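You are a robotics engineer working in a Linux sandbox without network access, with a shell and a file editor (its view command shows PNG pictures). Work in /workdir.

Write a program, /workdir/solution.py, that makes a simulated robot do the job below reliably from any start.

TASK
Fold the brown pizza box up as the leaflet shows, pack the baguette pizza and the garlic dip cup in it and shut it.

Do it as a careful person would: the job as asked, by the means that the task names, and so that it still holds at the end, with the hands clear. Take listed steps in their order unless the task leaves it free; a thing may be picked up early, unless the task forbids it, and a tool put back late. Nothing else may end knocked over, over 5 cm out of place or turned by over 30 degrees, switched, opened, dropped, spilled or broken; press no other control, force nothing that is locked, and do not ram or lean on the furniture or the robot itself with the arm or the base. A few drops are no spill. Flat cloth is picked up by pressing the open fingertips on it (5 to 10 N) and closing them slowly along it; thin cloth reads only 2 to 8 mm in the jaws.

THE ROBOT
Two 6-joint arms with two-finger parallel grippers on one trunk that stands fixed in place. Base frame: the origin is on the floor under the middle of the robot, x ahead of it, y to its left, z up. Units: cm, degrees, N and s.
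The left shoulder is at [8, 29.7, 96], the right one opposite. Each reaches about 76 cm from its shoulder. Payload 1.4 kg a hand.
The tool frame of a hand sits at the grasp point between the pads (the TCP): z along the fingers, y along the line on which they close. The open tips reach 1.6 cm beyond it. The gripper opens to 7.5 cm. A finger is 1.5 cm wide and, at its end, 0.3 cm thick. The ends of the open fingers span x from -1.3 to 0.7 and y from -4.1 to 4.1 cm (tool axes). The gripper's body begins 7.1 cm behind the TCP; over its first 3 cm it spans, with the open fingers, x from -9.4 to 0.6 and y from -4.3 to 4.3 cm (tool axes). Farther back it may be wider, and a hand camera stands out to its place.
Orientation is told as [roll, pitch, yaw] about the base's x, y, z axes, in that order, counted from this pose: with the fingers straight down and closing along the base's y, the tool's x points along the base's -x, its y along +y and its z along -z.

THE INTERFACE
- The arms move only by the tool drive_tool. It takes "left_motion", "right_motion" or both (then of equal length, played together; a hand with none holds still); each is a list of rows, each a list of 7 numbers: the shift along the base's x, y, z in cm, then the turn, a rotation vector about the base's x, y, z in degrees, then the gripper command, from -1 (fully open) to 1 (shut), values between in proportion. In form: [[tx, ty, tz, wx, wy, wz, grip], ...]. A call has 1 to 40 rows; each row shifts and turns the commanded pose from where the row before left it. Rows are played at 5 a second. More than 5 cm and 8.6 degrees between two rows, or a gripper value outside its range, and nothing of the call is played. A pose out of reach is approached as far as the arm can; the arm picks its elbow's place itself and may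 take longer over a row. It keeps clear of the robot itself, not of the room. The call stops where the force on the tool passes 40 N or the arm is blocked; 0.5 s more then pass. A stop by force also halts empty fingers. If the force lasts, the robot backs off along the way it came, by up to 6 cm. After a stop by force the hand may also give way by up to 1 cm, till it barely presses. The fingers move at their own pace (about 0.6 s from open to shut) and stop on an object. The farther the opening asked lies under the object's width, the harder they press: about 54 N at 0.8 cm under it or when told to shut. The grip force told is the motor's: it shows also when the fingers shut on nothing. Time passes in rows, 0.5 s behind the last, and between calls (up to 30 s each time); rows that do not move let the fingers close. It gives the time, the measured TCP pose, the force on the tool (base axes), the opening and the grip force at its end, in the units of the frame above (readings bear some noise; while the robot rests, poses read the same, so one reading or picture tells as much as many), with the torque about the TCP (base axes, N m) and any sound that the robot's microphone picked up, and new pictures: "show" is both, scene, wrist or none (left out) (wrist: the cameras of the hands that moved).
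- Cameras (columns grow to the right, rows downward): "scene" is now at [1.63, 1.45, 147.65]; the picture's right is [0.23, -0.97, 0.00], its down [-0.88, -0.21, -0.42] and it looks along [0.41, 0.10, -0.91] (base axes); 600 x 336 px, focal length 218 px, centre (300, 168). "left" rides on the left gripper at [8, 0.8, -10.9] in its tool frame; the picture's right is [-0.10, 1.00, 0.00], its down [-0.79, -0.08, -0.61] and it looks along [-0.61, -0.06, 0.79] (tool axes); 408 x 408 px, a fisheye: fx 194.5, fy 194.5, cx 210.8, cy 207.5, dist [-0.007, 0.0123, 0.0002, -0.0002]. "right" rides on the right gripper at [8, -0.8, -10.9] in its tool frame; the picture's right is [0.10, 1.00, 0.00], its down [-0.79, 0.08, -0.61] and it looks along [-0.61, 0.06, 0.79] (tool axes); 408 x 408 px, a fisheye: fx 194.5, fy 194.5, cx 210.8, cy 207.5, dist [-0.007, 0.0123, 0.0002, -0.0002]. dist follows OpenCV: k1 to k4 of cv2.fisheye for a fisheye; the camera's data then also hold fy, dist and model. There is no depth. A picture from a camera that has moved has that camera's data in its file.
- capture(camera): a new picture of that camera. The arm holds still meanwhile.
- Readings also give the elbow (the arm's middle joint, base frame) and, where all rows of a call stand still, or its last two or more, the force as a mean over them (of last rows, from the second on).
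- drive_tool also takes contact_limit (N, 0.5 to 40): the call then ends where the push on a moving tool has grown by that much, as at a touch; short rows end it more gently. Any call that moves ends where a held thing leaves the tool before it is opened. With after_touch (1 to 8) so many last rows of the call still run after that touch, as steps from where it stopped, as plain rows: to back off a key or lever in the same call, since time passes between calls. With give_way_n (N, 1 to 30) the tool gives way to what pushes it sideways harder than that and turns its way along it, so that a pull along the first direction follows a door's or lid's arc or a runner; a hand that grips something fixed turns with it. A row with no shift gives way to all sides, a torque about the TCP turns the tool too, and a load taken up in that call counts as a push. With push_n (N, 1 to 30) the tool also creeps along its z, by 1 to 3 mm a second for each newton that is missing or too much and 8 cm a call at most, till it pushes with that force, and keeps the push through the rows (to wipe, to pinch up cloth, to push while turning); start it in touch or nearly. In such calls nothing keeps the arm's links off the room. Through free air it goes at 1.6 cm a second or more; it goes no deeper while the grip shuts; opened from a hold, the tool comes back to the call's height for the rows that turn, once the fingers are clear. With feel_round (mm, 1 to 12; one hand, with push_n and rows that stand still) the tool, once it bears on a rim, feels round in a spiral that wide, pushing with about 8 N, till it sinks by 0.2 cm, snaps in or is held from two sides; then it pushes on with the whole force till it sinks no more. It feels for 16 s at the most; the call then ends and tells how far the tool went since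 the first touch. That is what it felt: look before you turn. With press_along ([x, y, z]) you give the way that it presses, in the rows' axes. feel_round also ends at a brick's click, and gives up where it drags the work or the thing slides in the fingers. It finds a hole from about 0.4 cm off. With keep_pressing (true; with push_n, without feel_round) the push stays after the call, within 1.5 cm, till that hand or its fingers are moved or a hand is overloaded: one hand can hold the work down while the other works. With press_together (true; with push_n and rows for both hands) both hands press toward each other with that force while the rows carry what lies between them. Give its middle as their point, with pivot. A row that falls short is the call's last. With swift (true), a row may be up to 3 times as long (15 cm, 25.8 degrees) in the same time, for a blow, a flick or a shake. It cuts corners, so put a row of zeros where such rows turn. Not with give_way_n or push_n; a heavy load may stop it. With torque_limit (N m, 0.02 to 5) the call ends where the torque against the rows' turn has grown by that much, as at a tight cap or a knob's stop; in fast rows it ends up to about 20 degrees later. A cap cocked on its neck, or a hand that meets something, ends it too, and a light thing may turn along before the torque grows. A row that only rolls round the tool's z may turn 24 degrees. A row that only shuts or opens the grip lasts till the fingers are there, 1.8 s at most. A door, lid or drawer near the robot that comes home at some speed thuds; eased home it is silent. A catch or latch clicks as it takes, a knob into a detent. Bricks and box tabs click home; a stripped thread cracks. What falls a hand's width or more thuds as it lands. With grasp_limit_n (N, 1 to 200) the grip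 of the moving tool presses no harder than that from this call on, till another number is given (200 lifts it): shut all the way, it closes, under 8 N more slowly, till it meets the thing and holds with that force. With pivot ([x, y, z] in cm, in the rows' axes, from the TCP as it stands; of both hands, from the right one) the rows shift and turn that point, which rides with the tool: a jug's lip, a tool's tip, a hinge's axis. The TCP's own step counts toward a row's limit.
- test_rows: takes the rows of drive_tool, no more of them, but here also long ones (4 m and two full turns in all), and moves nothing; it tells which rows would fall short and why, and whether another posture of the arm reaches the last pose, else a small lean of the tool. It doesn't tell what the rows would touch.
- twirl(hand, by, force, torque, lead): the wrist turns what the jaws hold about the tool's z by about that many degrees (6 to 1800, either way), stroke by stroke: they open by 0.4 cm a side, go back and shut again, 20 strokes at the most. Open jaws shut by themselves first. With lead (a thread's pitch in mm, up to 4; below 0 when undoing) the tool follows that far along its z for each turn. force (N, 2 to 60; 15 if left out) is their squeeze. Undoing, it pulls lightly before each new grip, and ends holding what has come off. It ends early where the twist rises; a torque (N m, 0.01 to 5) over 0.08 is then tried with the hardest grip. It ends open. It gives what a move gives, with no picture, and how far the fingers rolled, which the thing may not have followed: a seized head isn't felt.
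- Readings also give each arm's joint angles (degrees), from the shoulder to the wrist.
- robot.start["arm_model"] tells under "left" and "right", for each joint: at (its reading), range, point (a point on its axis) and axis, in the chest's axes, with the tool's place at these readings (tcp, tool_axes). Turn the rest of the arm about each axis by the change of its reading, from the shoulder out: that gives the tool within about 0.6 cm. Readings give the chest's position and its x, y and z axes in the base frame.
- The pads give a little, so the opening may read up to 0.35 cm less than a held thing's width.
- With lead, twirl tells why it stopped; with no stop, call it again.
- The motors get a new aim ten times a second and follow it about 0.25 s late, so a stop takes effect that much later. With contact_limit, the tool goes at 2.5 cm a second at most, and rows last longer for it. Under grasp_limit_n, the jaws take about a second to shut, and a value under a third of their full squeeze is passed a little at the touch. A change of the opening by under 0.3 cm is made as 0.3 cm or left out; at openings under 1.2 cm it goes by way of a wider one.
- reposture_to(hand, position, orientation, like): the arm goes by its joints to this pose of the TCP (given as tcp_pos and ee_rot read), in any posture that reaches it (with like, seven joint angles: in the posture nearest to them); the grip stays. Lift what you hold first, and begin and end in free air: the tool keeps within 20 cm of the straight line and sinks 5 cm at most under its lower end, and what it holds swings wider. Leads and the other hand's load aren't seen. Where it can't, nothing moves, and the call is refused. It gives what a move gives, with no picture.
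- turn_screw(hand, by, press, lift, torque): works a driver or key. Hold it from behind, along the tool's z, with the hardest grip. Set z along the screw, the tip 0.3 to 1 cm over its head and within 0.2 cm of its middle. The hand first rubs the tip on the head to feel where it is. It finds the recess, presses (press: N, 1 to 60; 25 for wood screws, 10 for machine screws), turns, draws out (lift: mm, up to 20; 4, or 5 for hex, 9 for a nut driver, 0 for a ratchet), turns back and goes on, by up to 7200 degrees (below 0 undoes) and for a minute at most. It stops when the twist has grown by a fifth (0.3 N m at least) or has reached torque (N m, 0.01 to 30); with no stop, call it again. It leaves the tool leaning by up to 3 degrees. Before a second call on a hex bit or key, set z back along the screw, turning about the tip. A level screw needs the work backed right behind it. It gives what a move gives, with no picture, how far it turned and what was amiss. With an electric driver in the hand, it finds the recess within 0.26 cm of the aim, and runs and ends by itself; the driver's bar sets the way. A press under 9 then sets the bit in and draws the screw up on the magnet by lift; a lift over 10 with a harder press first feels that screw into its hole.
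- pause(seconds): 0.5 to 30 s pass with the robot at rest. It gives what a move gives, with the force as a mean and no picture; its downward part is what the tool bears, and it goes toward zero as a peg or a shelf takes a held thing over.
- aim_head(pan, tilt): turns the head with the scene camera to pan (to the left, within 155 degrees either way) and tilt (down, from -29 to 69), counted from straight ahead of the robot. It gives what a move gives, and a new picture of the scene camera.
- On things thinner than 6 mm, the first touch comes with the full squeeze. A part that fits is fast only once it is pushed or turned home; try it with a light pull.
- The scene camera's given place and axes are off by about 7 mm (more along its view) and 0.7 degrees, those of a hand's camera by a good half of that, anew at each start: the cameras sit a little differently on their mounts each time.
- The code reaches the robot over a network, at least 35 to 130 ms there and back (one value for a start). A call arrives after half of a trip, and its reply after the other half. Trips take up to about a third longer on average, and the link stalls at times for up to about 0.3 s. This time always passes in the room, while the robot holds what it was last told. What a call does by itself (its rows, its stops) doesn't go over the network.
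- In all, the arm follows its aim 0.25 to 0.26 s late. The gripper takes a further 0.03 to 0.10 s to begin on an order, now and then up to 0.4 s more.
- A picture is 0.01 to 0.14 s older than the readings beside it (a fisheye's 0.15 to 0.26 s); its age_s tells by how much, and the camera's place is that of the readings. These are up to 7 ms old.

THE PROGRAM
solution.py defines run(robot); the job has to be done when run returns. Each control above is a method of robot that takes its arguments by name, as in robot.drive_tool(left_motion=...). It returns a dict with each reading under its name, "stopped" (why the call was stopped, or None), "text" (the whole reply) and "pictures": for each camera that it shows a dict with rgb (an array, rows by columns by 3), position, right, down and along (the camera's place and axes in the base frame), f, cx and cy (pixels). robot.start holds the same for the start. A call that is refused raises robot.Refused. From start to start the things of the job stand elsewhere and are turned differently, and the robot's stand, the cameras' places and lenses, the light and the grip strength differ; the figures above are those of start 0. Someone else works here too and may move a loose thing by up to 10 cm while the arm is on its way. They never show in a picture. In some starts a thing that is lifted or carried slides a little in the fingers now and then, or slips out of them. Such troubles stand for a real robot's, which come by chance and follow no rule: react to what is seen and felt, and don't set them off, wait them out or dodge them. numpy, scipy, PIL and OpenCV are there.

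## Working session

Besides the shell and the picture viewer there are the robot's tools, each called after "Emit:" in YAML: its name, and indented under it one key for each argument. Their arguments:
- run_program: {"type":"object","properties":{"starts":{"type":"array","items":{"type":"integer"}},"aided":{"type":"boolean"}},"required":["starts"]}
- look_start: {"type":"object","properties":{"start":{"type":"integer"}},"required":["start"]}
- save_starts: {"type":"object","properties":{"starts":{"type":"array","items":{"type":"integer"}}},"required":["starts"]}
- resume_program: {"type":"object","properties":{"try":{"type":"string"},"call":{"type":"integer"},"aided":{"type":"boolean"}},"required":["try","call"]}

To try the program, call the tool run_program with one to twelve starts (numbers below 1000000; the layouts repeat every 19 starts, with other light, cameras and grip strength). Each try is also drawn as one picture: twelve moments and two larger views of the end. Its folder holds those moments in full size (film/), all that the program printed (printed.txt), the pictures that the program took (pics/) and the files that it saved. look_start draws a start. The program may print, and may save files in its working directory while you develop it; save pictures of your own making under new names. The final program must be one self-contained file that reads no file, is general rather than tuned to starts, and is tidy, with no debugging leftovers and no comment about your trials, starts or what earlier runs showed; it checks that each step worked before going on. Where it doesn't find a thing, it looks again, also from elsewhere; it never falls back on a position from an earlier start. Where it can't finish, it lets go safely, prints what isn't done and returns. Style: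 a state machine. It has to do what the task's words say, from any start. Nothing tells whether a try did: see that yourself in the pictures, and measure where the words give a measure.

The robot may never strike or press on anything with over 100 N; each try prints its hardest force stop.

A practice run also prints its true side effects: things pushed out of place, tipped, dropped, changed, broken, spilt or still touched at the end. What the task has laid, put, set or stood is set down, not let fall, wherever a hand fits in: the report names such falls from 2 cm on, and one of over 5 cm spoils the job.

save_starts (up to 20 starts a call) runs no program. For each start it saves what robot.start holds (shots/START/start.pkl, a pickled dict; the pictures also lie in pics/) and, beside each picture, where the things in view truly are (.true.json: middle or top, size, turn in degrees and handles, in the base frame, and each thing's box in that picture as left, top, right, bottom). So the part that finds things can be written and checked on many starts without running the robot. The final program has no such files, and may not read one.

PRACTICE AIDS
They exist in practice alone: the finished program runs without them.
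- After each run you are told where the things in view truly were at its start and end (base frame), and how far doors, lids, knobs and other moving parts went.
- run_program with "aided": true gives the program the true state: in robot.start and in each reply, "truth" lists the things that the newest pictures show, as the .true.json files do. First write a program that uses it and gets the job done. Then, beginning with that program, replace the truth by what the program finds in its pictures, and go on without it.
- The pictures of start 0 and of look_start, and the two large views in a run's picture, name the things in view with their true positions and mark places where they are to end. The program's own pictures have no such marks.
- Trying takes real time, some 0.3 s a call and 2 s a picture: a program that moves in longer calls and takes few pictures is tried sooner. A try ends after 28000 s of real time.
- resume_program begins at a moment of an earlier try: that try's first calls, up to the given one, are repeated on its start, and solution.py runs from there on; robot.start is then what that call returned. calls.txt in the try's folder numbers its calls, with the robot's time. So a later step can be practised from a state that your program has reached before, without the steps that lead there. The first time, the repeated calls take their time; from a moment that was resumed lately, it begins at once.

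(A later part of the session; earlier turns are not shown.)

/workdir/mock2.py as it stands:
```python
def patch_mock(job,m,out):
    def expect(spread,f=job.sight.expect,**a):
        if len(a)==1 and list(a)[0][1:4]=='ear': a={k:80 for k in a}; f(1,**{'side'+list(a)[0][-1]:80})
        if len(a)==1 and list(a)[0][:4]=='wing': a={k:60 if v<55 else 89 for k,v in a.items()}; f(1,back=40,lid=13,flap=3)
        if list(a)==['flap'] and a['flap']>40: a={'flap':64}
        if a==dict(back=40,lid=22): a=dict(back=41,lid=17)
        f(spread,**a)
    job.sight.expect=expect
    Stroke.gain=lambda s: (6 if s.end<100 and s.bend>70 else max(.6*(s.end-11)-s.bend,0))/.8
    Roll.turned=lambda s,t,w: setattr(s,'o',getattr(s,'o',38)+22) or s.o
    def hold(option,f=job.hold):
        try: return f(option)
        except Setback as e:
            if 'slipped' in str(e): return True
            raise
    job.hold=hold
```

```bash
cd /workdir && cat src/m_work.py && cat src/f_moves.py
```

```text
# ---------------------------------------------------------------- working by sight

def slanted(azimuth, slant):
    return np.array([sin(slant) * cos(azimuth), sin(slant) * sin(azimuth), -cos(slant)])


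class Worker:
    """The skills that the steps of the job share: looking, holding, sliding the box and carrying food."""

    def __init__(self, robot):
        self.body, self.scene = Body(robot), Scene()
        self.sight, self.mover = Sight(self.body, self.scene), Mover(self.body, self.scene)
        self.holding = {}

    # Looking

    def look(self, camera):
        shot = self.sight.shoot(camera)
        return shot if self.sight.observe(shot) else None

    def sees_box(self, hand):
        return bool(self.look(hand) or self.look('scene'))

    def view(self, hands, target, distance, sights, yaws=range(-90, 91, 30)):
        """Takes a hand to where it sees the target along one of the sights, each given with its cost."""
        options = [Option(hand, view, cost + self.mover.way(hand, view.pose) / 60 + abs(yaw - np.mean(yaws)) / 400)
                   for sight, cost in sights for yaw in yaws for view in [Viewpoint(target, distance, sight, yaw)]
                   for hand in hands if hand not in self.mover.busy and view.pose[2, 3] > self.scene.table + 5]
        option = self.mover.choose(options, self.scene.obstacles() + [0, 0, 0, 1.5])
        if option:
            self.mover.travel(option.hand, option.move.pose, OPEN)
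        return option

    def inspect(self, *names, within=2., hands=HANDS):
        """Measures folds, from other places too if one picture leaves them in doubt."""
        used = []
        for _ in range(2 + len(names)):
            name = max(names, key=self.sight.spread)
            if self.sight.spread(name) < within:
                return
            target = place(self.scene.box @ panel_frames(self.scene.angles)[name], SCATTER[name].mean(0))
            sights = [-Z] + [slanted(azimuth, slant) for azimuth in range(0, 360, 45) for slant in (20, 40)]
            marks = np.array([self.sight.telling(target - 23 * sight, name) for sight in sights])
            repeats = np.array([sum(np.linalg.norm(sight - s) < .4 for n, s in used if n == name) for sight in sights])
            costs = 1 - marks / marks.max() + repeats / 2
            option = self.view(hands, target, 23, list(zip(sights, costs)))
            if option is None:
                break
            used.append((name, option.move.pose[:3, :3] @ turn(Y, -10)[:, 2]))
            self.look(option.hand)
        if max(map(self.sight.spread, names)) > 2 * within:
            self.sight.may_bend(20, **{name: 1})
            raise Setback('cannot see how the %s stands' % name)

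    def approach(self, option):
        """Goes to hover over the box and takes its bearings from there; tells whether the box is still in its place."""
        before, hand, goal = self.scene.box, option.hand, option.move.hover()
        self.mover.make_way(option)
        self.mover.travel(hand, goal.pose, goal.width)
        if not self.sees_box(hand):
            raise Setback('the box is not where it was')
        return self.near_enough(before, self.scene.box, 1.25)

    def spot_food(self, shot):
        """Notes the food that a picture of the whole bench shows in a new place."""
        scene, eye = self.scene, self.sight.camera(shot)[:3, 3]
        for name in set(FOOD) - (scene.packed & set(scene.food)):
            known = scene.food.get(name)
            pose = find_food(self.sight, shot, name, scene.table + CARD * (name in scene.packed))
            if pose is None or known is not None and behind(shot.hiding, eye, place(pose, FOOD[name].balls[:, :3]), 1.5).any():
                continue
            if known is None or cdist(Layout.spine(name, known), Layout.spine(name, pose)).min(1).max() > 2:
                scene.food[name] = pose

    def find_closely(self, name):
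        """Measures a food from above with a hand's camera."""
        for attempt in range(3):
            if attempt or name not in self.scene.food:
                self.scene.food.pop(name, None)
                for hand in HANDS:
                    self.mover.park(hand)
                self.body.aim_head(*HEAD_VIEWS[attempt])
                self.spot_food(self.sight.shoot('scene'))
            if name in self.scene.food:
                spot = self.scene.food[name][:3, 3]
                sights = [(-Z, 0)] + [(slanted(azimuth, slant), slant / 80)
                                      for azimuth in range(-90, 91, 45) for slant in (20, 40)]
                option = self.view(HANDS, spot, 25, sights)
                if option and self.see_food(option.hand, name) is not None:
                    return self.scene.food[name]
        raise Setback('the %s is not in sight' % name)

    def see_food(self, hand, name, held=False):
        """Looks for a food round its last known pose."""
        scene, shot = self.scene, self.sight.shoot(hand)
        self.sight.observe(shot, span=0)
        near = scene.food[name]
        pose = find_food(self.sight, shot, name, near[2, 3] if held else scene.table + CARD * over_floor(scene.box, near), near)
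        if pose is not None:
            ray = unit(pose[:3, 3] - self.sight.camera(shot)[:3, 3])
            away = unit(ray * [1, 1, 0])
            farther = (pose - near)[:3, 3] @ away
            if abs(farther) < 2:  # a flat view tells the distance badly
                pose[:3, 3] -= farther * max(1 - (ray[2] / .6) ** 2, 0) * away
            scene.food[name] = pose
        return pose

    # Holding the box

    def own_side(self, hand):
        """The ways from the box to this hand's end of it and to its shoulder."""
        box = self.scene.box
        return [(1 if hand == 'left' else -1) * box[:3, 1], unit((SHOULDER[hand] - box[:3, 3]) * [1, 1, 0])]

    def plan_hold(self, hand, spots, force, avoid, least, leans=(20, 35), without=()):
        """A way to hold the box down at one of the spots that keeps off the spheres `avoid`."""
        presses = [(Press(self.scene.box, R, spot, force), cost + .1 * k)
                   for k, spot in enumerate(spots) for R, cost in free_axes(self.own_side(hand), leans)]
        options = [Option(hand, press, cost + max(3 - room, 0) / 2) for press, cost in presses
                   for room in [gap(taken_by(hand, press.landing()[-1]), avoid)] if room > .8]
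        return self.mover.choose(options, self.scene.obstacles(without), least=least)

    def hold(self, option):
        """Puts a hand on the box; tells whether the box was still in its place for that."""
        hand, press = option.hand, option.move
        if not self.approach(option):
            return False
        press.box, self.holding[hand] = self.scene.box, press
        self.mover.busy.add(hand)
        self.body.move(hand, press.hover(), press.landing()[0], speed=2.5)
        if not self.body.move(hand, *press.landing()[1:], speed=.7, wait=1):
            raise Setback('the %s hand cannot hold the box down' % hand)
        if self.body.pose(hand)[2, 3] < press.goal().pose[2, 3] - 1.5:
            raise Setback('the %s hand has slipped off the box' % hand)
        return True

    def reseat(self, hand):
        """Sets a holding hand down anew if it has come to rest beside its spot."""
        press = self.holding[hand]
        spot = press.spot
        for _ in range(2):
            off = (press.bearing(self.body.pose(hand)) - spot) * [1, 1, 0]
            if abs(off[1]) < .25:
                return
            self.body.move(hand, press.goal(), press.goal(1))
            press.spot = press.spot - off
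            self.body.move(hand, *press.landing(), speed=.7, wait=1)

    def set_up(self, planner):
        """Plans a move with a hold, puts the one hand on the box and the other over its place; gives the move's option."""
        for _ in range(4):
            option, hold = self.planned(planner)
            if self.hold(hold) and self.approach(option):
                return option
            self.let_go()
        raise Setback('the box does not stay in its place')

    def let_go(self, hands=HANDS):
        for hand in filter(self.holding.get, hands):
            self.body.move(hand, *self.holding.pop(hand).leaving())
            self.mover.busy.discard(hand)

    # Placing the box

    def plan_slide(self, station):
        scene = self.scene
        aboard = np.vstack([scene.box_balls(), scene.food_balls(scene.loose())])
        lid = scene.box_balls(set(PANELS) - set(LID))
        spots = [(0, 4), (0, 0), (3, 4), (-3, 4)]
        if scene.packed:
            spots = [(u, v) for u in (0, 3, -3, 5.5, -5.5) for v in (4, 0, -3, -5.5, 6)]
        slides = [(Slide(scene.box, station, (u, v), yaw, roll, spread),
                   abs(roll) / 60 + abs(v - 4) / 30 + abs(u) / 15 + (OPEN - spread) / 5)
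                  for u, v in spots for yaw in range(-120, 121, 30) for roll in (0, 15, -15, 30) for spread in (OPEN, 3.5)]
        options = [Option(hand, slide, cost) for slide, cost in slides if gap(hand_at(slide.goal(0)), aboard) > .4
                   for hand in HANDS if all(gap(taken_by(hand, goal), lid) > 1.5 for goal in (slide.hover(), slide.goal(0)))]
        return self.mover.choose(options, np.vstack([scene.food_balls(scene.packed), scene.clutter]))

    @staticmethod
    def near_enough(box, station, slack=1.):
        shift, spin = apart(box, station)
        return shift < 1.2 * slack and spin < 3.5 * slack

    def slide(self, station):
        """Draws the box to a station, after taking the food out of its way."""
        for _ in range(4):
            shift, spin = apart(self.scene.box, station)
            self.clear(station)
            if self.near_enough(self.scene.box, station):
                return
            option = self.plan_slide(station) or self.plan_slide(between(self.scene.box, station, .5))
            if option is None:
                raise Setback('cannot slide the box')
            hand, slide = option.hand, option.move
            if not self.approach(option):
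                continue
            slide.start = self.scene.box @ slide.grip
            self.body.move(hand, slide.landing()[0], speed=2.5)
            if self.body.move(hand, *slide.landing()[1:], speed=.7, wait=1):
                self.body.move(hand, *slide.drawing(), speed=1, spin=2, wait=2)
            self.body.move(hand, *slide.leaving(), wait=1)
            self.sight.box_may_move(1 + shift / 10, 2 + spin / 5, slide.box_at(1))
            if not self.look('scene') and not self.look(hand):
                raise Setback('lost sight of the box')
            self.look(hand)

    def slide_near(self, wanted):
        """Draws the box to the best station near this x, y and yaw; tells whether there is one."""
        stations = Layout(self.scene).stations(np.array(wanted))
        if stations:
            self.slide(stations[0])
        return bool(stations)

    def stations(self, count=180):
        """Places for the box, the nearest to its present one first."""
        here = self.scene.box
        return Layout(self.scene).stations(np.r_[here[:2, 3], atan(here[1, 0], here[0, 0])], count)

    def tend_bench(self):
        """Makes room again if somebody has moved the box or the food."""
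        self.spot_food(self.sight.shoot('scene'))
        layout = Layout(self.scene)
        if layout.in_the_way(self.scene.box, 1.5) or layout.borne(self.scene.box) < -.5:
            for station in self.stations()[:1]:
                self.slide(station)

    def station_for(self, planner, least, count):
        """One of the `count` nearest places at which the planner finds a move with that ease."""
        here = self.scene.box
        try:
            for self.scene.box in self.stations(count)[::count // 60]:
                if not self.near_enough(here, self.scene.box, 1.4) and planner(least):
                    return self.scene.box
            return None
        finally:
            self.scene.box = here

    def planned(self, planner):
        """The planner's choice; if the arms cannot do it here, the box is first slid to where they can."""
        self.tend_bench()
        for _ in range(3):
            plan = planner(0.)
            if plan:
                return plan
            station = self.station_for(planner, .35, 180)
            station = self.station_for(planner, .05, 600) if station is None else station
            if station is None:
                break
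            self.slide(station)
        raise Setback('the arms cannot reach for the next move')

    # Carrying food

    def clear(self, station):
        """Sets aside the food that is in the way of the work at this station."""
        for _ in range(4):
            for name in Layout(self.scene).in_the_way(station):
                self.find_closely(name)
            moves = Layout(self.scene).clearing(station)[1]
            if not moves:
                return
            self.bring(*moves[0])

    def plan_carry(self, name, places):
        """The best way to take a food to one of the places, each given with its cost."""
        scene, start = self.scene, self.scene.food[name]
        snug = np.vstack([scene.box_balls(), scene.food_balls([name])])
        ends = [(end, cost + apart(start, end)[1] / 400) for pose, cost in places[:12] + places[12::len(places) // 12 + 1]
                for yaw in range(0, 360, 180 if name == 'baguette' else 30) for end in [pose @ frame(turn(Z, yaw), 0 * Z)]]
        options = [Option(hand, Carry(name, start, end, grasp), cost + extra) for hand in HANDS for grasp, cost in grasps(name)
                   if self.mover.ease(hand, [Goal(start @ grasp, OPEN)], scene.clutter, 0, snug) > 0 for end, extra in ends]
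        return self.mover.choose(options, scene.clutter, snug)

    def bring(self, name, places):
        """Carries a food to one of the places or, if no one grip does for that, nearer."""
        option = self.plan_carry(name, places) or self.plan_carry(name, Layout(self.scene).nearer(name))
        if option is None:
            raise Setback('no way to carry the ' + name)
        self.mover.make_way(option)
        self.pick(option.hand, name, option.move)
        self.put(option.hand, name, option.move)

    def pick(self, hand, name, carry):
        self.mover.travel(hand, carry.hover().pose, OPEN)
        seen = self.see_food(hand, name)
        if seen is None or apart(carry.start, seen)[0] > 2 or apart(carry.start, seen)[1] > 12:
            raise Setback('the %s has been moved' % name)
        carry.start = seen
        self.body.move(hand, carry.hover(), carry.at(seen, OPEN, 2.5))
        if not self.body.move(hand, carry.taking(), speed=.8, wait=1):
            raise Setback('the fingers do not get round the ' + name)
        self.body.move(hand, Goal(width=carry.food.grip), wait=12, grasp_limit_n=carry.food.squeeze)
        for _ in range(3):
            if self.body.width(hand) > carry.food.grip + .65:  # the fingertips drag on the table
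                carry.grasp = lifted(carry.grasp, .4)
                self.body.move(hand, carry.at(seen, carry.food.grip), wait=12, grasp_limit_n=carry.food.squeeze)
        self.check_held(hand, name)

    def put(self, hand, name, carry):
        """Sets the held food down at the carry's end or, if it cannot get there or the box has gone from there, where it lay."""
        scene, body, box, grasp = self.scene, self.body, self.scene.box, carry.grasp
        width, squeeze = body.width(hand), body.squeeze(hand)
        for end in (carry.end, carry.end, carry.end, carry.start, carry.start):
            packing = over_floor(box, end)
            carry = Carry(name, body.pose(hand) @ inverse(carry.grasp), end, carry.grasp)
            arrived = body.move(hand, *carry.carrying(scene.obstacles([name])), speed=1.5, spin=6, wait=2)
            self.check_held(hand, name)
            if body.squeeze(hand) < .6 * squeeze or body.width(hand) < width - .15:
                carry.grasp = lifted(grasp, Carry.SAG)  # it has slid down, and must not be pressed on to the floor
            scene.food[name] = held = body.pose(hand) @ inverse(carry.grasp)
            if arrived and (not packing or self.sees_box(hand) and self.near_enough(box, scene.box, 1.25)):
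                break
        seen = self.see_food(hand, name, held=True)  # it may have slid along the fingers
        if seen is not None and apart(held, seen)[0] < 4:
            carry.grasp = inverse(seen) @ body.pose(hand)
        body.move(hand, carry.at(carry.end, lift=held[2, 3] - carry.end[2, 3]), carry.setting(), speed=.8, wait=2)
        body.move(hand, *carry.leaving(), wait=1)
        scene.food[name] = carry.end
        self.see_food(hand, name)

    def check_held(self, hand, name):
        if self.body.squeeze(hand) < .6 or self.body.width(hand) > FOOD[name].width + .3:
            self.body.move(hand, Goal(width=OPEN), wait=4)
            del self.scene.food[name]
            raise Setback('the %s is not in the fingers' % name)

    # Leaving off

    def withdraw(self):
        """Lifts both hands off the work and takes them out of the way."""
        self.let_go()
        for hand in HANDS:
            pose = self.body.pose(hand)
            if pose[2, 3] < self.scene.table + 10:
                self.body.move(hand, Goal(lifted(pose, self.scene.table + 10 - pose[2, 3])), wait=2)
        for hand in HANDS * 2:  # one may be in the other's way at first
            with suppress(Setback):
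                self.mover.park(hand)


# ---------------------------------------------------------------- moving about

class Setback(Exception):
    """A step did not go as planned; the state machine looks again and retries."""


Option = namedtuple('Option', 'hand move cost')  # a move starts from hover(); outline() has goals that stand for all of it


def grip_axes(closing, lean=0., roll=0., flip=1):
    """Tool axes with the fingers down and closing along the level direction `closing`.

    The hand then rolls about that direction and leans towards it; `flip` picks the camera's side.
    """
    along = unit(np.asarray(closing, float))
    aside = cross(Z, along)
    return turn(aside, lean) @ turn(along, roll) @ np.array([flip * aside, flip * along, -Z]).T


def lifted(pose, height):
    return frame(pose[:3, :3], pose[:3, 3] + height * Z)


def between(A, B, t):
    step = t * step_between(A, B)
    return frame(Rotation.from_rotvec(step[3:], degrees=True).as_matrix() @ A[:3, :3], A[:3, 3] + step[:3])


def hand_at(goal):
    return placed_balls(goal.pose, hand_balls(goal.width))


def taken_by(hand, goal):
    return np.vstack(arm_balls(hand, joints_of(hand, goal.pose), goal.width))


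def swept(option):
    """Spheres over all that the arm takes up during a move."""
    return np.vstack([taken_by(option.hand, goal) for goal in option.move.outline()])


class Viewpoint:
    """The open hand's camera looks along `sight` at a target, just beyond the fingertips."""

    def __init__(self, target, distance, sight, yaw):
        R = turn(cross(-Z, sight) + 1e-6 * X, np.degrees(np.arccos(-sight[2]))) @ turn(Z, yaw) @ FINGERS_DOWN @ turn(Y, 10)
        self.pose = frame(R, target - distance * sight - R @ CAMERA_AT)

    def outline(self):
        return [Goal(self.pose, OPEN)]


class Mover:
    """Judges poses and takes a hand through free air."""
    PARKED = {'left': np.array([50., -10, 100, 70, 0, 0]), 'right': np.array([-50., -10, 100, 70, 0, 0])}
    PACE = np.array([3, 3, 4, 6, 6, 8])  # joint steps of a route
    ARCHES = ((0, 0, 0), (0, 0, 3), (0, 0, 6), (5, 0, 4), (0, 5, 3), (0, 0, 10), (0, 9, 5), (8, 0, 10), (-8, 0, 10), (0, 14, 8),
              (0, 0, 15), (-6, 10, 14), (0, 0, 20), (-12, 0, 20), (-6, 0, 26))  # ahead, to the arm's own side and up

    def __init__(self, body, scene):
        self.body, self.scene = body, scene
        self.busy = set()

    def clearance(self, hand, q, width, obstacles):
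        """Free space round the arm; the fingers may come down to the table."""
        balls = np.vstack(arm_balls(hand, q, width))
        bulky = balls[balls[:, 3] > 1]
        return min(gap(balls, obstacles), (bulky[:, 2] - bulky[:, 3]).min() - self.scene.table)

    def ease(self, hand, goals, obstacles, enough=-np.inf, snug=NOTHING):
        """How well the arm can do these goals: above 0 it can, and 1 is with room to spare.

        The fingers may come close to what is `snug`.
        """
        arm, worst = self.body.arms[hand], 1.
        for goal in goals:
            free = arm.command(goal.pose)
            loaded = free if goal.force is None else arm.command(goal.pose, goal.force, goal.at)
            worst = min(worst, (leeway(free) - 1) / 12, (leeway(loaded) - 1) / 12, (23 - abs(loaded - free).max()) / 3)
            if worst > enough:
                q = joints_of(hand, goal.pose)
                worst = min(worst, (self.clearance(hand, q, goal.width, obstacles) - .3) / 1.5,
                            4 * gap(arm_balls(hand, q, goal.width)[0], snug),
                            body_gap(hand, free, goal.width) / 1.5, body_gap(hand, loaded, goal.width) / 1.5)
            if worst <= enough:
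                break
        return worst

    def choose(self, options, obstacles, snug=NOTHING, least=0.):
        """The option with the most ease less its cost, or None where none can be done."""
        best, best_score = None, -np.inf
        taken = np.vstack([obstacles] + [self.body.balls(hand) + [0, 0, 0, 1] for hand in self.busy])
        for option in sorted(options, key=lambda option: option.cost):
            if 1 - option.cost <= best_score:
                break
            ease = self.ease(option.hand, option.move.outline(), taken, max(best_score + option.cost, least), snug)
            if ease > least and ease - option.cost > best_score:
                best, best_score = option, ease - option.cost
        return best

    def way(self, hand, pose):
        """How many steps the arm is from a pose."""
        return abs((joints_of(hand, pose) - joints_of(hand, self.body.aim[hand])) / self.PACE).max()

    def _arches(self, hand, start, end):
        """Routes of joint angles from start to end, the lowest first."""
        for out, aside, rise in self.ARCHES:
            corners = [start]
            for q in (start, end) if rise else ():
                high = joints_of(hand, frame(np.eye(3), [out, aside * np.sign(SHOULDER[hand][1]), rise]) @ links_of(hand, q).tool)
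                high[2], high[3] = max(high[2], FORE_BEND + 12), np.clip(high[3], -85, 85)
                corners.append(high)
            corners.append(end)
            yield [a + (b - a) * t for a, b in zip(corners, corners[1:])
                   for t in np.linspace(0, 1, int((abs(b - a) / self.PACE).max()) + 2)[1:]]

    def _route(self, hand, start, end, width, obstacles, wary):
        """The poses of the lowest arch that is clear. It may be as tight as its ends only near them, if that can be had."""
        @cache
        def margins(q):
            pose = links_of(hand, q).tool
            return pose, np.array([self.clearance(hand, q, width, obstacles), pose[2, 3] - self.scene.table,
                                   body_gap(hand, self.body.arms[hand].command(pose), width)])

        def clear(q, room, growth):
            pose, has = margins(q)
            near_ends = [tight - .3 + growth * np.linalg.norm((pose - at)[:3, 3])
                         for at, tight in map(margins, (tuple(start), tuple(end)))]
            return (has >= np.min([(room, 6, .5 + wary), *near_ends], 0)).all()

        routes = [[tuple(q) for q in route] for route in self._arches(hand, start, end)]
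        for room, growth in ((3, .4), (3, .1), (3, 0), (2, 0), (1.3, 0)):
            for route in routes:
                if all(clear(q, room, growth) for q in route):
                    return [margins(q)[0] for q in route]
        return None

    def travel(self, hand, pose, width=None, may_shoo=True):
        """Takes the hand through free air to a pose, moving the other arm aside if it is idle and in the way."""
        body, end = self.body, joints_of(hand, pose)
        may_shoo = may_shoo and other(hand) not in self.busy
        for attempt in range(4):
            obstacles = np.vstack([self.scene.obstacles(), body.balls(other(hand))])
            span = max(body.width(hand), width or 0)
            route = None
            if gap(np.vstack(arm_balls(hand, end, span)), body.balls(other(hand))) > (5 if may_shoo else .3):
                route = self._route(hand, body.joints(hand), end, span, obstacles, attempt)
            if route is None and may_shoo:
                self.park(other(hand))
                may_shoo = False
                continue
            if route is None:
                raise Setback('no free way for the %s hand' % hand)
            if body.move(hand, *[Goal(step, width) for step in route], speed=4.5, spin=8.4, wait=2) and not body.strayed(hand):
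                return
        raise Setback('the %s hand does not get to its place' % hand)

    def make_way(self, option):
        """Parks the other arm if it is idle and near to what this move takes up."""
        idle = other(option.hand)
        if idle not in self.busy and gap(swept(option), self.body.balls(idle)) < 5:
            self.park(idle)

    def park(self, hand):
        pose = links_of(hand, self.PARKED[hand]).tool
        if self.way(hand, pose) > 2:
            self.travel(hand, pose, may_shoo=False)


# ---------------------------------------------------------------- holding and sliding the box

def tip_goal(R, tip, force=None, width=0.):
    return Goal(frame(R, tip - TIP * R[:, 2]), width, force, tip)


class Press:
    """The lowest edge of the shut fingertips bears with a force on a spot of the box."""

    def __init__(self, box, R, spot, force):
        self.box, self.R, self.spot, self.force = box, R, spot, force
        end = SHUT_FINGERS[:8] @ R.T
        self.edge = end[end[:, 2] < end[:, 2].min() + .15].mean(0)

    def goal(self, lift=0., force=None):
        return tip_goal(self.R, place(self.box, self.spot) - self.edge + lift * Z, force)

    def bearing(self, pose):
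        """Where on the box a hand in this pose bears."""
        return place(inverse(self.box), place(pose, [0, 0, TIP]) + self.edge)

    def hover(self):
        return self.goal(6)

    def landing(self):
        return [self.goal(1), self.goal(), self.goal(force=self.force)]

    def leaving(self):
        return [self.goal(), self.hover()]

    def outline(self):
        return [self.hover(), self.landing()[-1]]


class Slide:
    """Both open fingertips press on the box's floor and draw it over the table.

    They can turn it only while it glides, so a short way with much turn is lengthened by loops.
    """
    PRESS, DRAG, LOOP = 17., .35, 1.5

    def __init__(self, start, end, spot, yaw, roll, spread):
        self.spread, self.grip = spread, frame(grip_axes(turn(Z, yaw) @ Y, 0, roll), [*spot, CARD])
        shift, spin = apart(start, end)
        self.loops = min(int(np.ceil(max(.6 * spin - shift - 1.5, 0) / 9)), 3)
        lag = np.clip(step_between(start, end)[5], -3, 3)
        self.start, self.end = start @ self.grip, end @ self.grip @ frame(turn(self.grip[2, :3], lag), 0 * Z)

    def tips(self, t):
        phase = 360 * self.loops * t
        return frame(np.eye(3), self.LOOP * np.array([1 - cos(phase), sin(phase), 0])) @ between(self.start, self.end, t)

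    def goal(self, t, press=0., drag=0., lift=0.):
        tips, way = lifted(self.tips(t), lift), (self.tips(t + .005) - self.tips(t - .005))[:3, 3] * 100
        return tip_goal(tips[:3, :3], tips[:3, 3], press * (drag * way / max(np.linalg.norm(way), 1) - Z), self.spread)

    def box_at(self, t):
        return self.tips(t) @ inverse(self.grip)

    def hover(self):
        return self.goal(0, lift=6.5)

    def landing(self):
        return [self.goal(0, lift=1), self.goal(0), self.goal(0, self.PRESS)]

    def drawing(self):
        return [self.goal(t, self.PRESS, self.DRAG) for t in np.linspace(0, 1, 9 + 12 * self.loops)]

    def leaving(self):
        return [self.goal(1, self.PRESS / 2), self.goal(1), self.goal(1, lift=6.5)]

    def outline(self):
        return [self.hover(), *self.drawing()[::4], self.leaving()[-1]]
```

```bash
cd /workdir && cat mock.py && cat M && cat S && cat mk.sh && cat x.py && cat ed.py
```

```text
# offline smoke test: ideal arm, no pictures.  mock.py until layouts...
import sys
exec(open('off.py').read())
NAMES={'baguette':'baguette pizza','cup':'garlic dip cup'}
xyy=lambda T: f2([T[0,3],T[1,3],atan(T[1,0],T[0,0])],0)
class Mock:
    class Refused(Exception): pass
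    def __init__(s,k):
        s.start=pickle.load(open(f'shots/{k}/start.pkl','rb')); s.r=dict(s.start,stopped=None,text='heard: click, click'); s.t=0; s.n=0; s.P={}
    def aim_head(s,**a): return dict(s.r)
    def pause(s,seconds): s.t+=seconds; return dict(s.r)
    def capture(s,camera): return s.start
    def drive_tool(s,**a):
        s.n+=1
        for h in HANDS:
            rows=a.get(h+'_motion')
            if rows is None: continue
            assert 1<=len(rows)<=40
            T=s.P.get(h,frame(Rotation.from_euler('xyz',s.r[h+'_ee_rot'],degrees=True).as_matrix()@FINGERS_DOWN,s.r[h+'_tcp_pos']))
            for r in rows:
                assert np.linalg.norm(r[:3])<5 and np.linalg.norm(r[3:6])<8.6 and abs(r[6])<=1
                T=frame(Rotation.from_rotvec(r[3:6],degrees=True).as_matrix()@T[:3,:3],T[:3,3]+r[:3])
            s.P[h]=T; s.r[h+'_tcp_pos']=list(T[:3,3]); s.r[h+'_ee_rot']=list(Rotation.from_matrix(T[:3,:3]@FINGERS_DOWN).as_euler('xyz',degrees=True))
            s.r[h+'_gripper_width']=(1-rows[-1][6])*OPEN/2; n=len(rows)
        s.t+=n/5+.7
        return dict(s.r)
real_find=find_food
def trial(k,until):
    global find_food
    m=Mock(k); job=Job(m); S,sc=job.sight,job.scene; find_food=real_find
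    f=glob.glob(f'runs/*_start{k}/shot_0004.pkl')
    if f: S0,sh,d=load(f[-1]); S.state=S0.state.copy(); S._publish()
    else: sh=S.shoot('scene'); S.reconsider(sh,())
    T={t['name']:t for f in glob.glob(f'shots/{k}/pics/*.true.json') for t in json.load(open(f))['things']}
    for n,N in NAMES.items():
        if N in T: sc.food[n]=frame(turn(Z,T[N]['yaw']*(n!='cup')),[*T[N]['centre'][:2],sc.table])
    for n in FOOD:
        p=real_find(S,sh,n,sc.table)
        if p is not None: sc.food[n]=p
    map_bench(S,sh); out=[f'{k}: edge {sc.front_edge} {sc.right_edge}']
    def observe(shot,**a): m.t+=.3; S.doubt=np.diag(np.minimum(np.diag(S.doubt),1)); return True
    S.observe=observe; S.shoot=lambda c: c; S.camera=lambda shot,state=None: frame(np.eye(3),[45,0,140]); job.spot_food=lambda s: None; find_food=lambda s,shot,n,foot,near=None,**k: sc.food.get(n)
    job.recover=None; job.find_box=lambda: job.withdraw(); job.check_held=lambda h,n: None
    def slide(st,f=job.slide): out.append('slide>'+xyy(st)); f(st)
    def carry(n,p,f=job.bring): out.append(n[:3]+' '+xyy(sc.food[n])+f' ({len(p)})'); f(n,p); out[-1]+='>'+xyy(sc.food[n])
    job.slide,job.bring=slide,carry
    Stroke.anchor=lambda *a: None
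    def pw(h,roll,f=job.pinch_wall): f(h,roll); job.body.reading[h+'_gripper_width']=m.r[h+'_gripper_width']=.9; job.body.clicks=-4; out.append(f'roll {roll.u} {roll.roll}')
    job.pinch_wall=pw
    if 'patch_mock' in globals(): patch_mock(job,m,out)
    st='make_room'; t=time.time()
    try:
        for h in HANDS: job.mover.park(h)
        for _ in range(25):
            if st in (until,'done'): break
            st=getattr(job,st)()
    except Setback as e:
        out.append(f'SETBACK in {st}: {e}'); pickle.dump((vars(sc),S.state),open(f'/tmp/fail{k}.pkl','wb'))
    if os.environ.get('DRAW'): draw(job,k)
    print(' | '.join(out),f'[{m.n} calls {m.t:.0f}s cpu {time.time()-t:.0f}s]',flush=True)
import os
ims=[]
def draw(job,k):
    sc=job.scene; im=np.full((280,440,3),255,np.uint8); q=lambda x,y:(int((70-y)*4),int((85-x)*4))
    cv2.line(im,q(sc.front_edge,80),q(sc.front_edge,sc.right_edge),(255,0,0)); cv2.line(im,q(85,sc.right_edge),q(sc.front_edge,sc.right_edge),(255,0,0))
    for b in np.vstack([sc.clutter[sc.clutter[:,2]<sc.table+2],sc.food_balls()]): cv2.circle(im,q(*b[:2]),int(4*b[3]),(0,0,255))
    for p in place(sc.box,sc.box_points()): cv2.circle(im,q(*p[:2]),1,(200,120,0))
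    cv2.putText(im,str(k),(4,16),0,.6,(0,0,0),2); ims.append(im); grid(list(ims),3)
if os.path.exists('mock2.py'): exec(open('mock2.py').read())
for k in sys.argv[2:]: trial(int(k),sys.argv[1])
#!/bin/sh
export OMP_NUM_THREADS=1 OPENBLAS_NUM_THREADS=1
python3 mock.py $1 0 2 4 6 8 10 12 14 16 18 > /tmp/m0 2>&1 & python3 mock.py $1 1 3 5 7 9 11 13 15 17 > /tmp/m1 2>&1; wait; cat /tmp/m0 /tmp/m1 | cut -c1-260
#!/usr/bin/env python3
import sys,glob,re,os
run=sys.argv[1] if len(sys.argv)>1 else sorted(os.listdir('runs'))[-1][:3]
for d in sorted(glob.glob(f'runs/{run}_*'),key=lambda s:int(s.split('start')[1])):
    L=open(d+'/log.txt').read().split('\n'); out=[]; sliding=False; n=0; e=0
    for l in L:
        if l.startswith('SLIDE'): sliding=True
        if l.startswith('  slid '): sliding=False
        n+=l.startswith('STROKE'); e+=l.startswith('EAR')
        if l.startswith('==='):
            sliding=False
            if n: out.append(f'{n}s'); n=0
        elif re.match(r'[a-z_]+: ',l) or l.startswith(('CRASH','Not done')): out.append('\n    '+l[:230])
        elif l.startswith('END'): out.append('\n    '+re.sub(r' (side|fear|bear|front|top|inner)\S*','',l))
        elif 'box moved' in l and not sliding:
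            v=[abs(float(x)) for x in l.split()[3:]]
            if max(v[:2])>1.5 or v[2]>5: out.append('['+l.strip()+']')
        elif ' ! ' in l and 'heard: click' not in l and 'held thing' not in l: out.append('['+l.strip()[:60]+']')
    print(d[5:],' '.join(out))
#!/bin/sh
cat src/*.py devkit.py "$@" > solution.py && python3 -c "import solution"
VERBOSE=False
Job.crease_lid=lambda s:'raise_back'
RUNS=[('088_start82',314),('088_start83',328),('088_start84',327),('088_start85',309),('088_start86',349),('088_start87',346),('088_start89',288),('088_start90',293),('088_start91',413),('088_start92',361),('088_start96',343),('088_start97',312)]
def _lid_tell(b,r,h,*a,**k):
    if JOB.step in('raise_back','fold_lid') and JOB.holding and h=='left' and b.pose('left')[2,3]<106:
        A={**JOB.scene.angles,**SPY.ang}; L=JOB.scene.box@panel_frames(A)['lid']; T=inverse(L)@b.pose(h)
        print('   L',re.sub('[a-z+-]+=','',state('back lid flap wing+ wing-')),'yaw',xyy(SPY.box()).split()[2],'tip',f2(place(T,[0,0,TIP]),1),'z',f2(T[:3,2],1),'y',f2(T[:3,1],1),'w',b.width(h),b.squeeze(h),'F',f2(b.force(h),0))
wrap(Body,'_play',None,_lid_tell)
def _plan(s,r,*a):
    if r: m=r[0].move; print('PLAN',type(m).__name__,xyy(s.scene.box),{k:(np.round(v,0).tolist()) for k,v in vars(m).items() if k in('end','carry','slants','roll','flip','opened','bend','flap','first','way_in')})
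wrap(Folder,'with_floor_held',None,_plan)
wrap(Folder,'fold_in',None,lambda s,r,n,*a: save('fold_lid',s))
import glob as _g
def _f(f): return _g.glob('src/'+f+'*')[0]
def sub(f,a,b,n=1):
    s=open(_f(f)).read(); assert s.count(a)>=1,(f,a); open(_f(f),'w').write(s.replace(a,b) if n==0 else s.replace(a,b,n))
def cut(f,a,b,new):
    s=open(_f(f)).read(); i=s.index(a); j=s.index(b,i) if b else len(s); open(_f(f),'w').write(s[:i]+new+s[j:])
```

```bash
cd /workdir && cat mock2.py && cat off.py && cat src/e_bench.py | head -5 && cat src/c_box.py && cat src/l_layout.py
```

```text
def patch_mock(job,m,out):
    def expect(spread,f=job.sight.expect,**a):
        if len(a)==1 and list(a)[0][1:4]=='ear': a={k:80 for k in a}; f(1,**{'side'+list(a)[0][-1]:80})
        if len(a)==1 and list(a)[0][:4]=='wing': a={k:60 if v<55 else 89 for k,v in a.items()}; f(1,back=40,lid=13,flap=3)
        if list(a)==['flap'] and a['flap']>40: a={'flap':64}
        if a==dict(back=40,lid=22): a=dict(back=41,lid=17)
        f(spread,**a)
    job.sight.expect=expect
    Stroke.gain=lambda s: (6 if s.end<100 and s.bend>70 else max(.6*(s.end-11)-s.bend,0))/.8
    Roll.turned=lambda s,t,w: setattr(s,'o',getattr(s,'o',38)+22) or s.o
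    def hold(option,f=job.hold):
        try: return f(option)
        except Setback as e:
            if 'slipped' in str(e): return True
            raise
    job.hold=hold
import glob,sys,time,json,pickle
exec(''.join(open(f).read() for f in sorted(glob.glob('src/*.py'))))
f2=lambda a,n=2: ' '.join(f'{x:.{n}f}' for x in np.ravel(a))
class R:
    start=pickle.load(open('shots/0/start.pkl','rb'))
def load(f,when='after'):
    d=pickle.load(open(f,'rb')); b=Body(R); sc=Scene(); S=Sight(b,sc); S.mounts=d['mounts']
    S.state,S.doubt,S.postures=d['before']; sc.food=d['food']
    if when=='after': S.state=d['after']
    S._publish(); return S,Shot(View(d['camera'],d['pic']),*d['rest']),d
def grid(ims,cols,name='view/a.png'):
    H=max(i.shape[0] for i in ims);W=max(i.shape[1] for i in ims)
    ims=[np.pad(np.uint8(i),((0,H-i.shape[0]+2),(0,W-i.shape[1]+2),(0,0))) for i in ims]
    while len(ims)%cols: ims.append(ims[0]*0)
    cv2.imwrite(name,np.vstack([np.hstack(ims[i:i+cols]) for i in range(0,len(ims),cols)])[...,::-1])
def overlay(S,sh,d,state=None,scale=2.2,half=110,at=None):
    state=S.state if state is None else state
    panel,_,outer,px,nm=S._edges(sh,state); im=d['pic']['rgb']; im=np.clip(im*(215/np.percentile(im,90)),0,255).astype(np.uint8)
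    c=np.int32(sh.view.project(S.camera(sh,state),place(S._box(state),at))) if at is not None else np.array([210,125])
    c=np.clip(c,half,np.array(im.shape[1::-1])-half); o=c-half
    im=cv2.resize(im[o[1]:o[1]+2*half,o[0]:o[0]+2*half],None,fx=scale,fy=scale,interpolation=cv2.INTER_CUBIC)
    for p,k in zip(px,outer): cv2.circle(im,tuple(np.int32((p-o+.5)*scale)),1,(0,0,255) if k else (255,0,0),-1)
    return np.ascontiguousarray(im[::-1,::-1]) if sh.view.camera!='scene' else im
def with_truth(S,d):
    x=S.state.copy()
    for n,a in d['ang'].items(): x[4+HINGES.index(n)]=a
    return x
def state(f):
    import builtins; builtins.CLASSES=globals()
    n,ang,T,tag,job=pickle.load(open(f,'rb')); job.body.reading=R.start; vars(job.scene).setdefault('packed',set(getattr(job,'packed',()))); return job
def why(job,hand,goals,obstacles):
    arm=job.body.arms[hand]; out=[]
    for g in goals:
        free=arm.command(g.pose); loaded=free if g.force is None else arm.command(g.pose,g.force,g.at); q=joints_of(hand,g.pose)
        hp,ap=arm_balls(hand,q,g.width); B=np.vstack([hp,ap]); bulky=B[B[:,3]>1]
        out.append(f'[L{min(leeway(free),leeway(loaded)):.0f} b{abs(loaded-free).max():.0f} o{gap(B,obstacles):.1f} t{(bulky[:,2]-bulky[:,3]).min()-job.scene.table:.1f}]')
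    return ' '.join(out)
def failed(k):
    job=Job(R); v,x=pickle.load(open(f'/tmp/fail{k}.pkl','rb')); job.sight.state=x; job.sight._publish(); vars(job.scene).update(v); return job


# ---------------------------------------------------------------- finding the food, the table's edges and the clutter

class TopView:

# ---------------------------------------------------------------- the box and the bench

CARD = .3
NOTHING = np.zeros((0, 4))
Panel = namedtuple('Panel', 'parent crease axis outline')


def _mirrored(points):
    return [(-u, v) for u, v in points[::-1]]


def _whole(half):
    return half + _mirrored(half)


def _cut_pattern():
    """Each panel with its parent, a point on its crease, the axis of its fold and its outline in the flat blank."""
    panels = {
        'base': Panel(None, None, None, _whole([(9.05, -9.55), (9.05, 9.55)])),
        'front': Panel('base', (0, -9.55), (-1, 0), _whole([(9.05, -13.87), (9.05, -9.55)])),
        'top': Panel('front', (0, -13.87), (-1, 0), _whole([(8.7, -14.55), (8.7, -13.87)])),
        'inner': Panel('top', (0, -14.55), (-1, 0), _whole(
            [(3.3, -18.53), (3.6, -18.83), (6.4, -18.83), (6.7, -18.53), (8.4, -18.53), (8.7, -14.55)])),
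        'back': Panel('base', (0, 9.55), (1, 0), _whole([(9.05, 9.55), (9.05, 13.87)])),
        'lid': Panel('back', (0, 13.87), (1, 0), _whole([(8.58, 13.87), (8.58, 32.)])),
        'flap': Panel('lid', (0, 32.), (1, 0), _whole([(7.95, 32.), (6.85, 35.35)]))}
    for s, tag in ((1, '+'), (-1, '-')):
        put = list if s > 0 else _mirrored
        panels['side' + tag] = Panel('base', (9.05 * s, 0), (0, -s), put(
            [(9.05, -9.22), (13.35, -9.22), (13.35, 9.22), (9.05, 9.22)]))
        panels['fear' + tag] = Panel('side' + tag, (0, -9.22), (-1, 0), put(
            [(9.33, -14.67), (12.1, -14.67), (13.08, -12.7), (13.08, -9.22), (9.33, -9.22)]))
        panels['bear' + tag] = Panel('side' + tag, (0, 9.22), (1, 0), put(
            [(9.33, 9.22), (13.08, 9.22), (13.08, 12.2), (12.1, 14.09), (9.33, 14.09)]))
        panels['wing' + tag] = Panel('lid', (8.58 * s, 0), (0, -s), put(
            [(8.58, 14.4), (9.8, 15.05), (10.8, 16.2), (11.93, 18.25), (11.93, 29.85), (8.58, 31.2)]))
    return panels


PANELS = _cut_pattern()
HINGES = [name for name in PANELS if name != 'base']
EARS = ('fear+', 'fear-', 'bear+', 'bear-')
FRONT = ('front', 'top', 'inner', 'fear+', 'fear-')
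LID = ('back', 'lid', 'flap', 'wing+', 'wing-')


def panel_frames(angles):
    """For each panel the move from the flat blank to its folded place, in the box's frame."""
    frames = {'base': np.eye(4)}
    for name in HINGES:
        panel = PANELS[name]
        R, at = turn([*panel.axis, 0], angles[name]), np.array([*panel.crease, CARD / 2])
        frames[name] = frames[panel.parent] @ frame(R, at - R @ at)
    return frames


def _along_rim(outline, pitch, margin):
    """Points along a panel's outline, each with the outward direction."""
    rim = np.array(outline, float)
    for a, b in zip(rim, np.roll(rim, -1, 0)):
        length, along = np.linalg.norm(b - a), unit(b - a)
        outward = np.array([along[1], -along[0]])
        outward *= -1 if cv2.pointPolygonTest(np.float32(rim), tuple((a + b) / 2 + .05 * outward), False) > 0 else 1
        for t in np.arange(margin, length - margin, pitch):
            yield a + t * along, outward


def _scatter(outline, pitch=1.2):
    """Points over a panel's mid-plane and along its rim."""
    points = [point for point, _ in _along_rim(outline, pitch, 0)]
    (u0, v0), (u1, v1) = np.min(outline, 0), np.max(outline, 0)
    points += [(u, v) for u in np.arange(u0, u1, pitch) for v in np.arange(v0, v1, pitch)
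               if cv2.pointPolygonTest(np.float32(outline), (u, v), True) > .4]
    return np.c_[points, np.full(len(points), CARD / 2)]


def _panel_map():
    """The flat blank drawn at 20 cells a cm; each cell holds its panel's number."""
    cells = np.full((1600, 1600), -1, np.int32)
    for k, panel in enumerate(PANELS.values()):
        cv2.fillPoly(cells, [np.int32(np.round(np.array(panel.outline) * 20 + 800))], k)
    return cells


SCATTER = {name: _scatter(panel.outline) for name, panel in PANELS.items()}
PANEL_MAP = _panel_map()


def panel_at(points):
    cells = np.clip(np.round(points[..., :2] * 20 + 800), 0, 1599).astype(int)
    return PANEL_MAP[cells[..., 1], cells[..., 0]]


def ears_of(side):
    return [ear for ear in EARS if PANELS[ear].parent == side]


def over_floor(box, pose):
    return abs((inverse(box) @ pose)[:2, 3]).max() < 9


class Scene:
    """What is known of the bench and the things on it."""

    def __init__(self):
        self.table = 74.
        self.box = None
        self.angles = dict.fromkeys(HINGES, 0.)
        self.front_edge = self.right_edge = None
        self.clutter = NOTHING
        self.food, self.packed = {}, set()

    def loose(self):
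        return [name for name in sorted(self.food) if name not in self.packed]

    def within_edges(self, points):
        """How far these points lie within the table's edges."""
        return (np.atleast_2d(points)[:, :2] - [self.front_edge, self.right_edge]).min()

    def opened(self):
        """How far the back wall and the lid are bent together; shut, it is 180."""
        return self.angles['back'] + self.angles['lid']

    def box_points(self, without=()):
        frames = panel_frames(self.angles)
        return np.vstack([place(frames[name], SCATTER[name]) for name in PANELS if name not in without])

    def box_balls(self, without=()):
        """Spheres over the parts of the box that stand off the table."""
        points = self.box_points(without)
        points = points[points[:, 2] > .7]
        return np.c_[place(self.box, points), np.full(len(points), CARD / 2)]

    def lid_balls(self, *openings):
        """Spheres over the lid as it stands when opened by each of these angles."""
        points = np.vstack([place(frames[name], SCATTER[name][::2]) for opened in openings for name in LID[1:]
                            for frames in [panel_frames({**self.angles, 'back': min(opened, 90), 'lid': max(opened - 90, 0)})]])
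        return np.c_[place(self.box, points), np.full(len(points), .3)]

    def food_balls(self, without=()):
        balls = [placed_balls(pose, FOOD[name].balls) for name, pose in self.food.items() if name not in without]
        return np.vstack([NOTHING, *balls])

    def obstacles(self, without=()):
        return np.vstack([self.box_balls(without), self.food_balls(without), self.clutter])


Food = namedtuple('Food', 'length width height grip squeeze coloured balls')
FOOD = {'baguette': Food(length=15., width=5.2, height=2.6, grip=4.3, squeeze=3., coloured=(1.9, 2.6),
                         balls=np.array([(x, y, 1.3, 1.5) for x in np.linspace(-6, 6, 9) for y in (-1.2, 1.2)])),
        'cup': Food(length=5.4, width=5.4, height=2.9, grip=4.8, squeeze=5., coloured=(2.8, 2.9),
                    balls=np.array([(1.4 * cos(a), 1.4 * sin(a), 1.8, 1.5) for a in range(0, 360, 60)]))}


# ---------------------------------------------------------------- sharing out the table

class Layout:
    """Finds places for the box, and for the loose food that is in the way there."""
    # Rectangles in the box's frame as (half width, from v, to v)
    BLANK = [(13.6, -15, 14.4), (9.3, -19.1, 35.6), (12.2, 14, 31.5)]
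    WORK = [(15.5, -9, 31), (14, -16.5, 0), (9.5, -20, 37), (6.5, -28, 0)]
    BOX, BOX_WORK = [(9.6, -10, 35.6), (12.2, 14, 31.5)], [(11, -12, 37), (14, 14, 31), (5, -19, 0)]

    def __init__(self, scene):
        self.scene, self.loose = scene, scene.loose()
        self.own, self.work = (self.BLANK, self.WORK) if scene.angles['front'] < 70 else (self.BOX, self.BOX_WORK)
        self.low = scene.clutter[scene.clutter[:, 2] < scene.table + 2]

    @cached_property
    def spots(self):
        return {name: self._spots(name) for name in self.loose}

    @staticmethod
    def outside(rectangles, box, points):
        """Seen from above, how far the points are outside the rectangles."""
        u, v = np.moveaxis((points[..., :2] - box[:2, 3]) @ box[:2, :2], -1, 0)
        offs = [(abs(u) - half, np.maximum(v0 - v, v - v1)) for half, v0, v1 in rectangles]
        return np.min([np.hypot(np.maximum(a, 0), np.maximum(b, 0)) + np.minimum(np.maximum(a, b), 0) for a, b in offs], 0)

    @staticmethod
    def spine(name, pose):
        """Points along a food's middle; it reaches half its width beyond them."""
        half = (FOOD[name].length - FOOD[name].width) / 2
        return place(pose, np.outer(np.linspace(-half, half, 5), X))[:, :2]

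    def _spots(self, name):
        """Poses on the free table, with their spines and their margins to the edges and the clutter."""
        scene, radius = self.scene, FOOD[name].width / 2
        grid = np.mgrid[28:67:1.5, scene.right_edge + radius + .8:14:1.2, 0:180:30 if name == 'baguette' else 180]
        poses = np.array([frame(turn(Z, yaw), [x, y, scene.table]) for x, y, yaw in grid.reshape(3, -1).T])
        spines = np.array([self.spine(name, pose) for pose in poses])
        from_clutter = cdist(spines.reshape(-1, 2), self.low[:, :2]).min(1, initial=99).reshape(-1, 5) - 4
        margins = np.minimum((spines - [scene.front_edge + .5, scene.right_edge]).min(2) + .5, from_clutter).min(1) - radius
        return poses[margins > 1], spines[margins > 1], margins[margins > 1]

    def _leeway(self, name, spines, station):
        """How far a food is from the work at the station and from the box's way there."""
        ways = [self.outside(self.own, between(self.scene.box, station, t), spines) for t in (.33, .67)]
        return np.min([self.outside(self.work, station, spines), *ways], 0).min(-1) - FOOD[name].width / 2

    def _places(self, name, station, others):
        """Poses for a food, the cheapest first, that keep off the spines of the others."""
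        poses, spines, margins = self.spots[name]
        margins = np.minimum(margins, self._leeway(name, spines, station) + .2)
        margins = np.minimum(margins, self.outside(self.own, self.scene.box, spines).min(1) - 2.9)
        for spine in others:
            margins = np.minimum(margins, np.linalg.norm(spines[:, :, None] - spine, axis=-1).min((1, 2)) - 6.8)
        costs = (np.linalg.norm(poses[:, :2, 3] - self.scene.food[name][:2, 3], axis=1) / 60
                 + np.maximum(poses[:, 0, 3] - 55, 0) / 25 + np.maximum(2.5 - margins, 0) / 5)
        return [(poses[k], costs[k]) for k in np.argsort(costs) if margins[k] > .7]

    def nearer(self, name):
        """Free places within easy reach for a food, each with its cost."""
        poses, spines, margins = self.spots[name]
        margins = np.minimum(margins, self.outside(self.own, self.scene.box, spines).min(1) - 5)
        for each in self.loose:
            spine = self.spine(each, self.scene.food[each])
            margins = np.minimum(margins, np.linalg.norm(spines[:, :, None] - spine, axis=-1).min((1, 2)) - 6.8 * (each != name))
        costs = abs(poses[:, 0, 3] - 42) / 15 + np.linalg.norm(poses[:, :2, 3] - self.scene.food[name][:2, 3], axis=1) / 60
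        return [(poses[k], costs[k]) for k in np.argsort(costs) if margins[k] > 1.2]

    def in_the_way(self, station, slack=0.):
        return [name for name in self.loose if self._leeway(name, self.spine(name, self.scene.food[name]), station) < -slack]

    def borne(self, station):
        """How far the spots at which the fingers pin the card lie within the table's edges."""
        return self.scene.within_edges(place(station, [(-7.8, -9, 0), (-7.8, 7, 0), (-7, 23.5, 0), (0, self.own[1][1] - 1.5, 0)]))

    def clearing(self, station):
        """The cost of clearing a station, and the moves for it: each a food with the places that it may go to."""
        now = {name: self.spine(name, self.scene.food[name]) for name in self.loose}
        in_the_way = self.in_the_way(station)
        if not in_the_way:
            return 0, []
        plans = [(np.inf, [])]
        for order in [in_the_way[:1]] * (len(in_the_way) == 1) + [self.loose, self.loose[::-1]] * (len(self.loose) > 1):
            ends, moves = {name: now[name] for name in self.loose if name not in order}, {}
            for name in sorted(order):  # the long baguette has the first choice
                earlier = [now[n] for n in order[order.index(name) + 1:]]
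                moves[name] = self._places(name, station, [*ends.values(), *earlier])
                if not moves[name]:
                    break
                ends[name] = self.spine(name, moves[name][0][0])
            else:
                plans.append((sum(1 + moves[name][0][1] for name in order), [(name, moves[name]) for name in order]))
        return min(plans, key=lambda plan: plan[0])

    def stations(self, near, count=180):
        """Places for the box that the table bears and that can be cleared, the best first."""
        scene, found = self.scene, []
        for x, y, yaw in np.mgrid[34:50:1., 5:22:2., -6:20:4.].reshape(3, -1).T:
            pose = frame(turn(Z, yaw), [x, y, scene.table])
            if self.borne(pose) > 1:
                cramped = max(2 - self.outside(self.work, pose, self.low).min(initial=99), 0)
                found.append((np.linalg.norm(([x, y, yaw] - near) * [1, .5, .35]) + 3 * cramped, pose))
        found = sorted(found, key=lambda pair: pair[0])[:count]
        found = [(cost + self.clearing(pose)[0], pose) for cost, pose in found]
        return [pose for cost, pose in sorted(found, key=lambda pair: pair[0]) if cost < np.inf]
```

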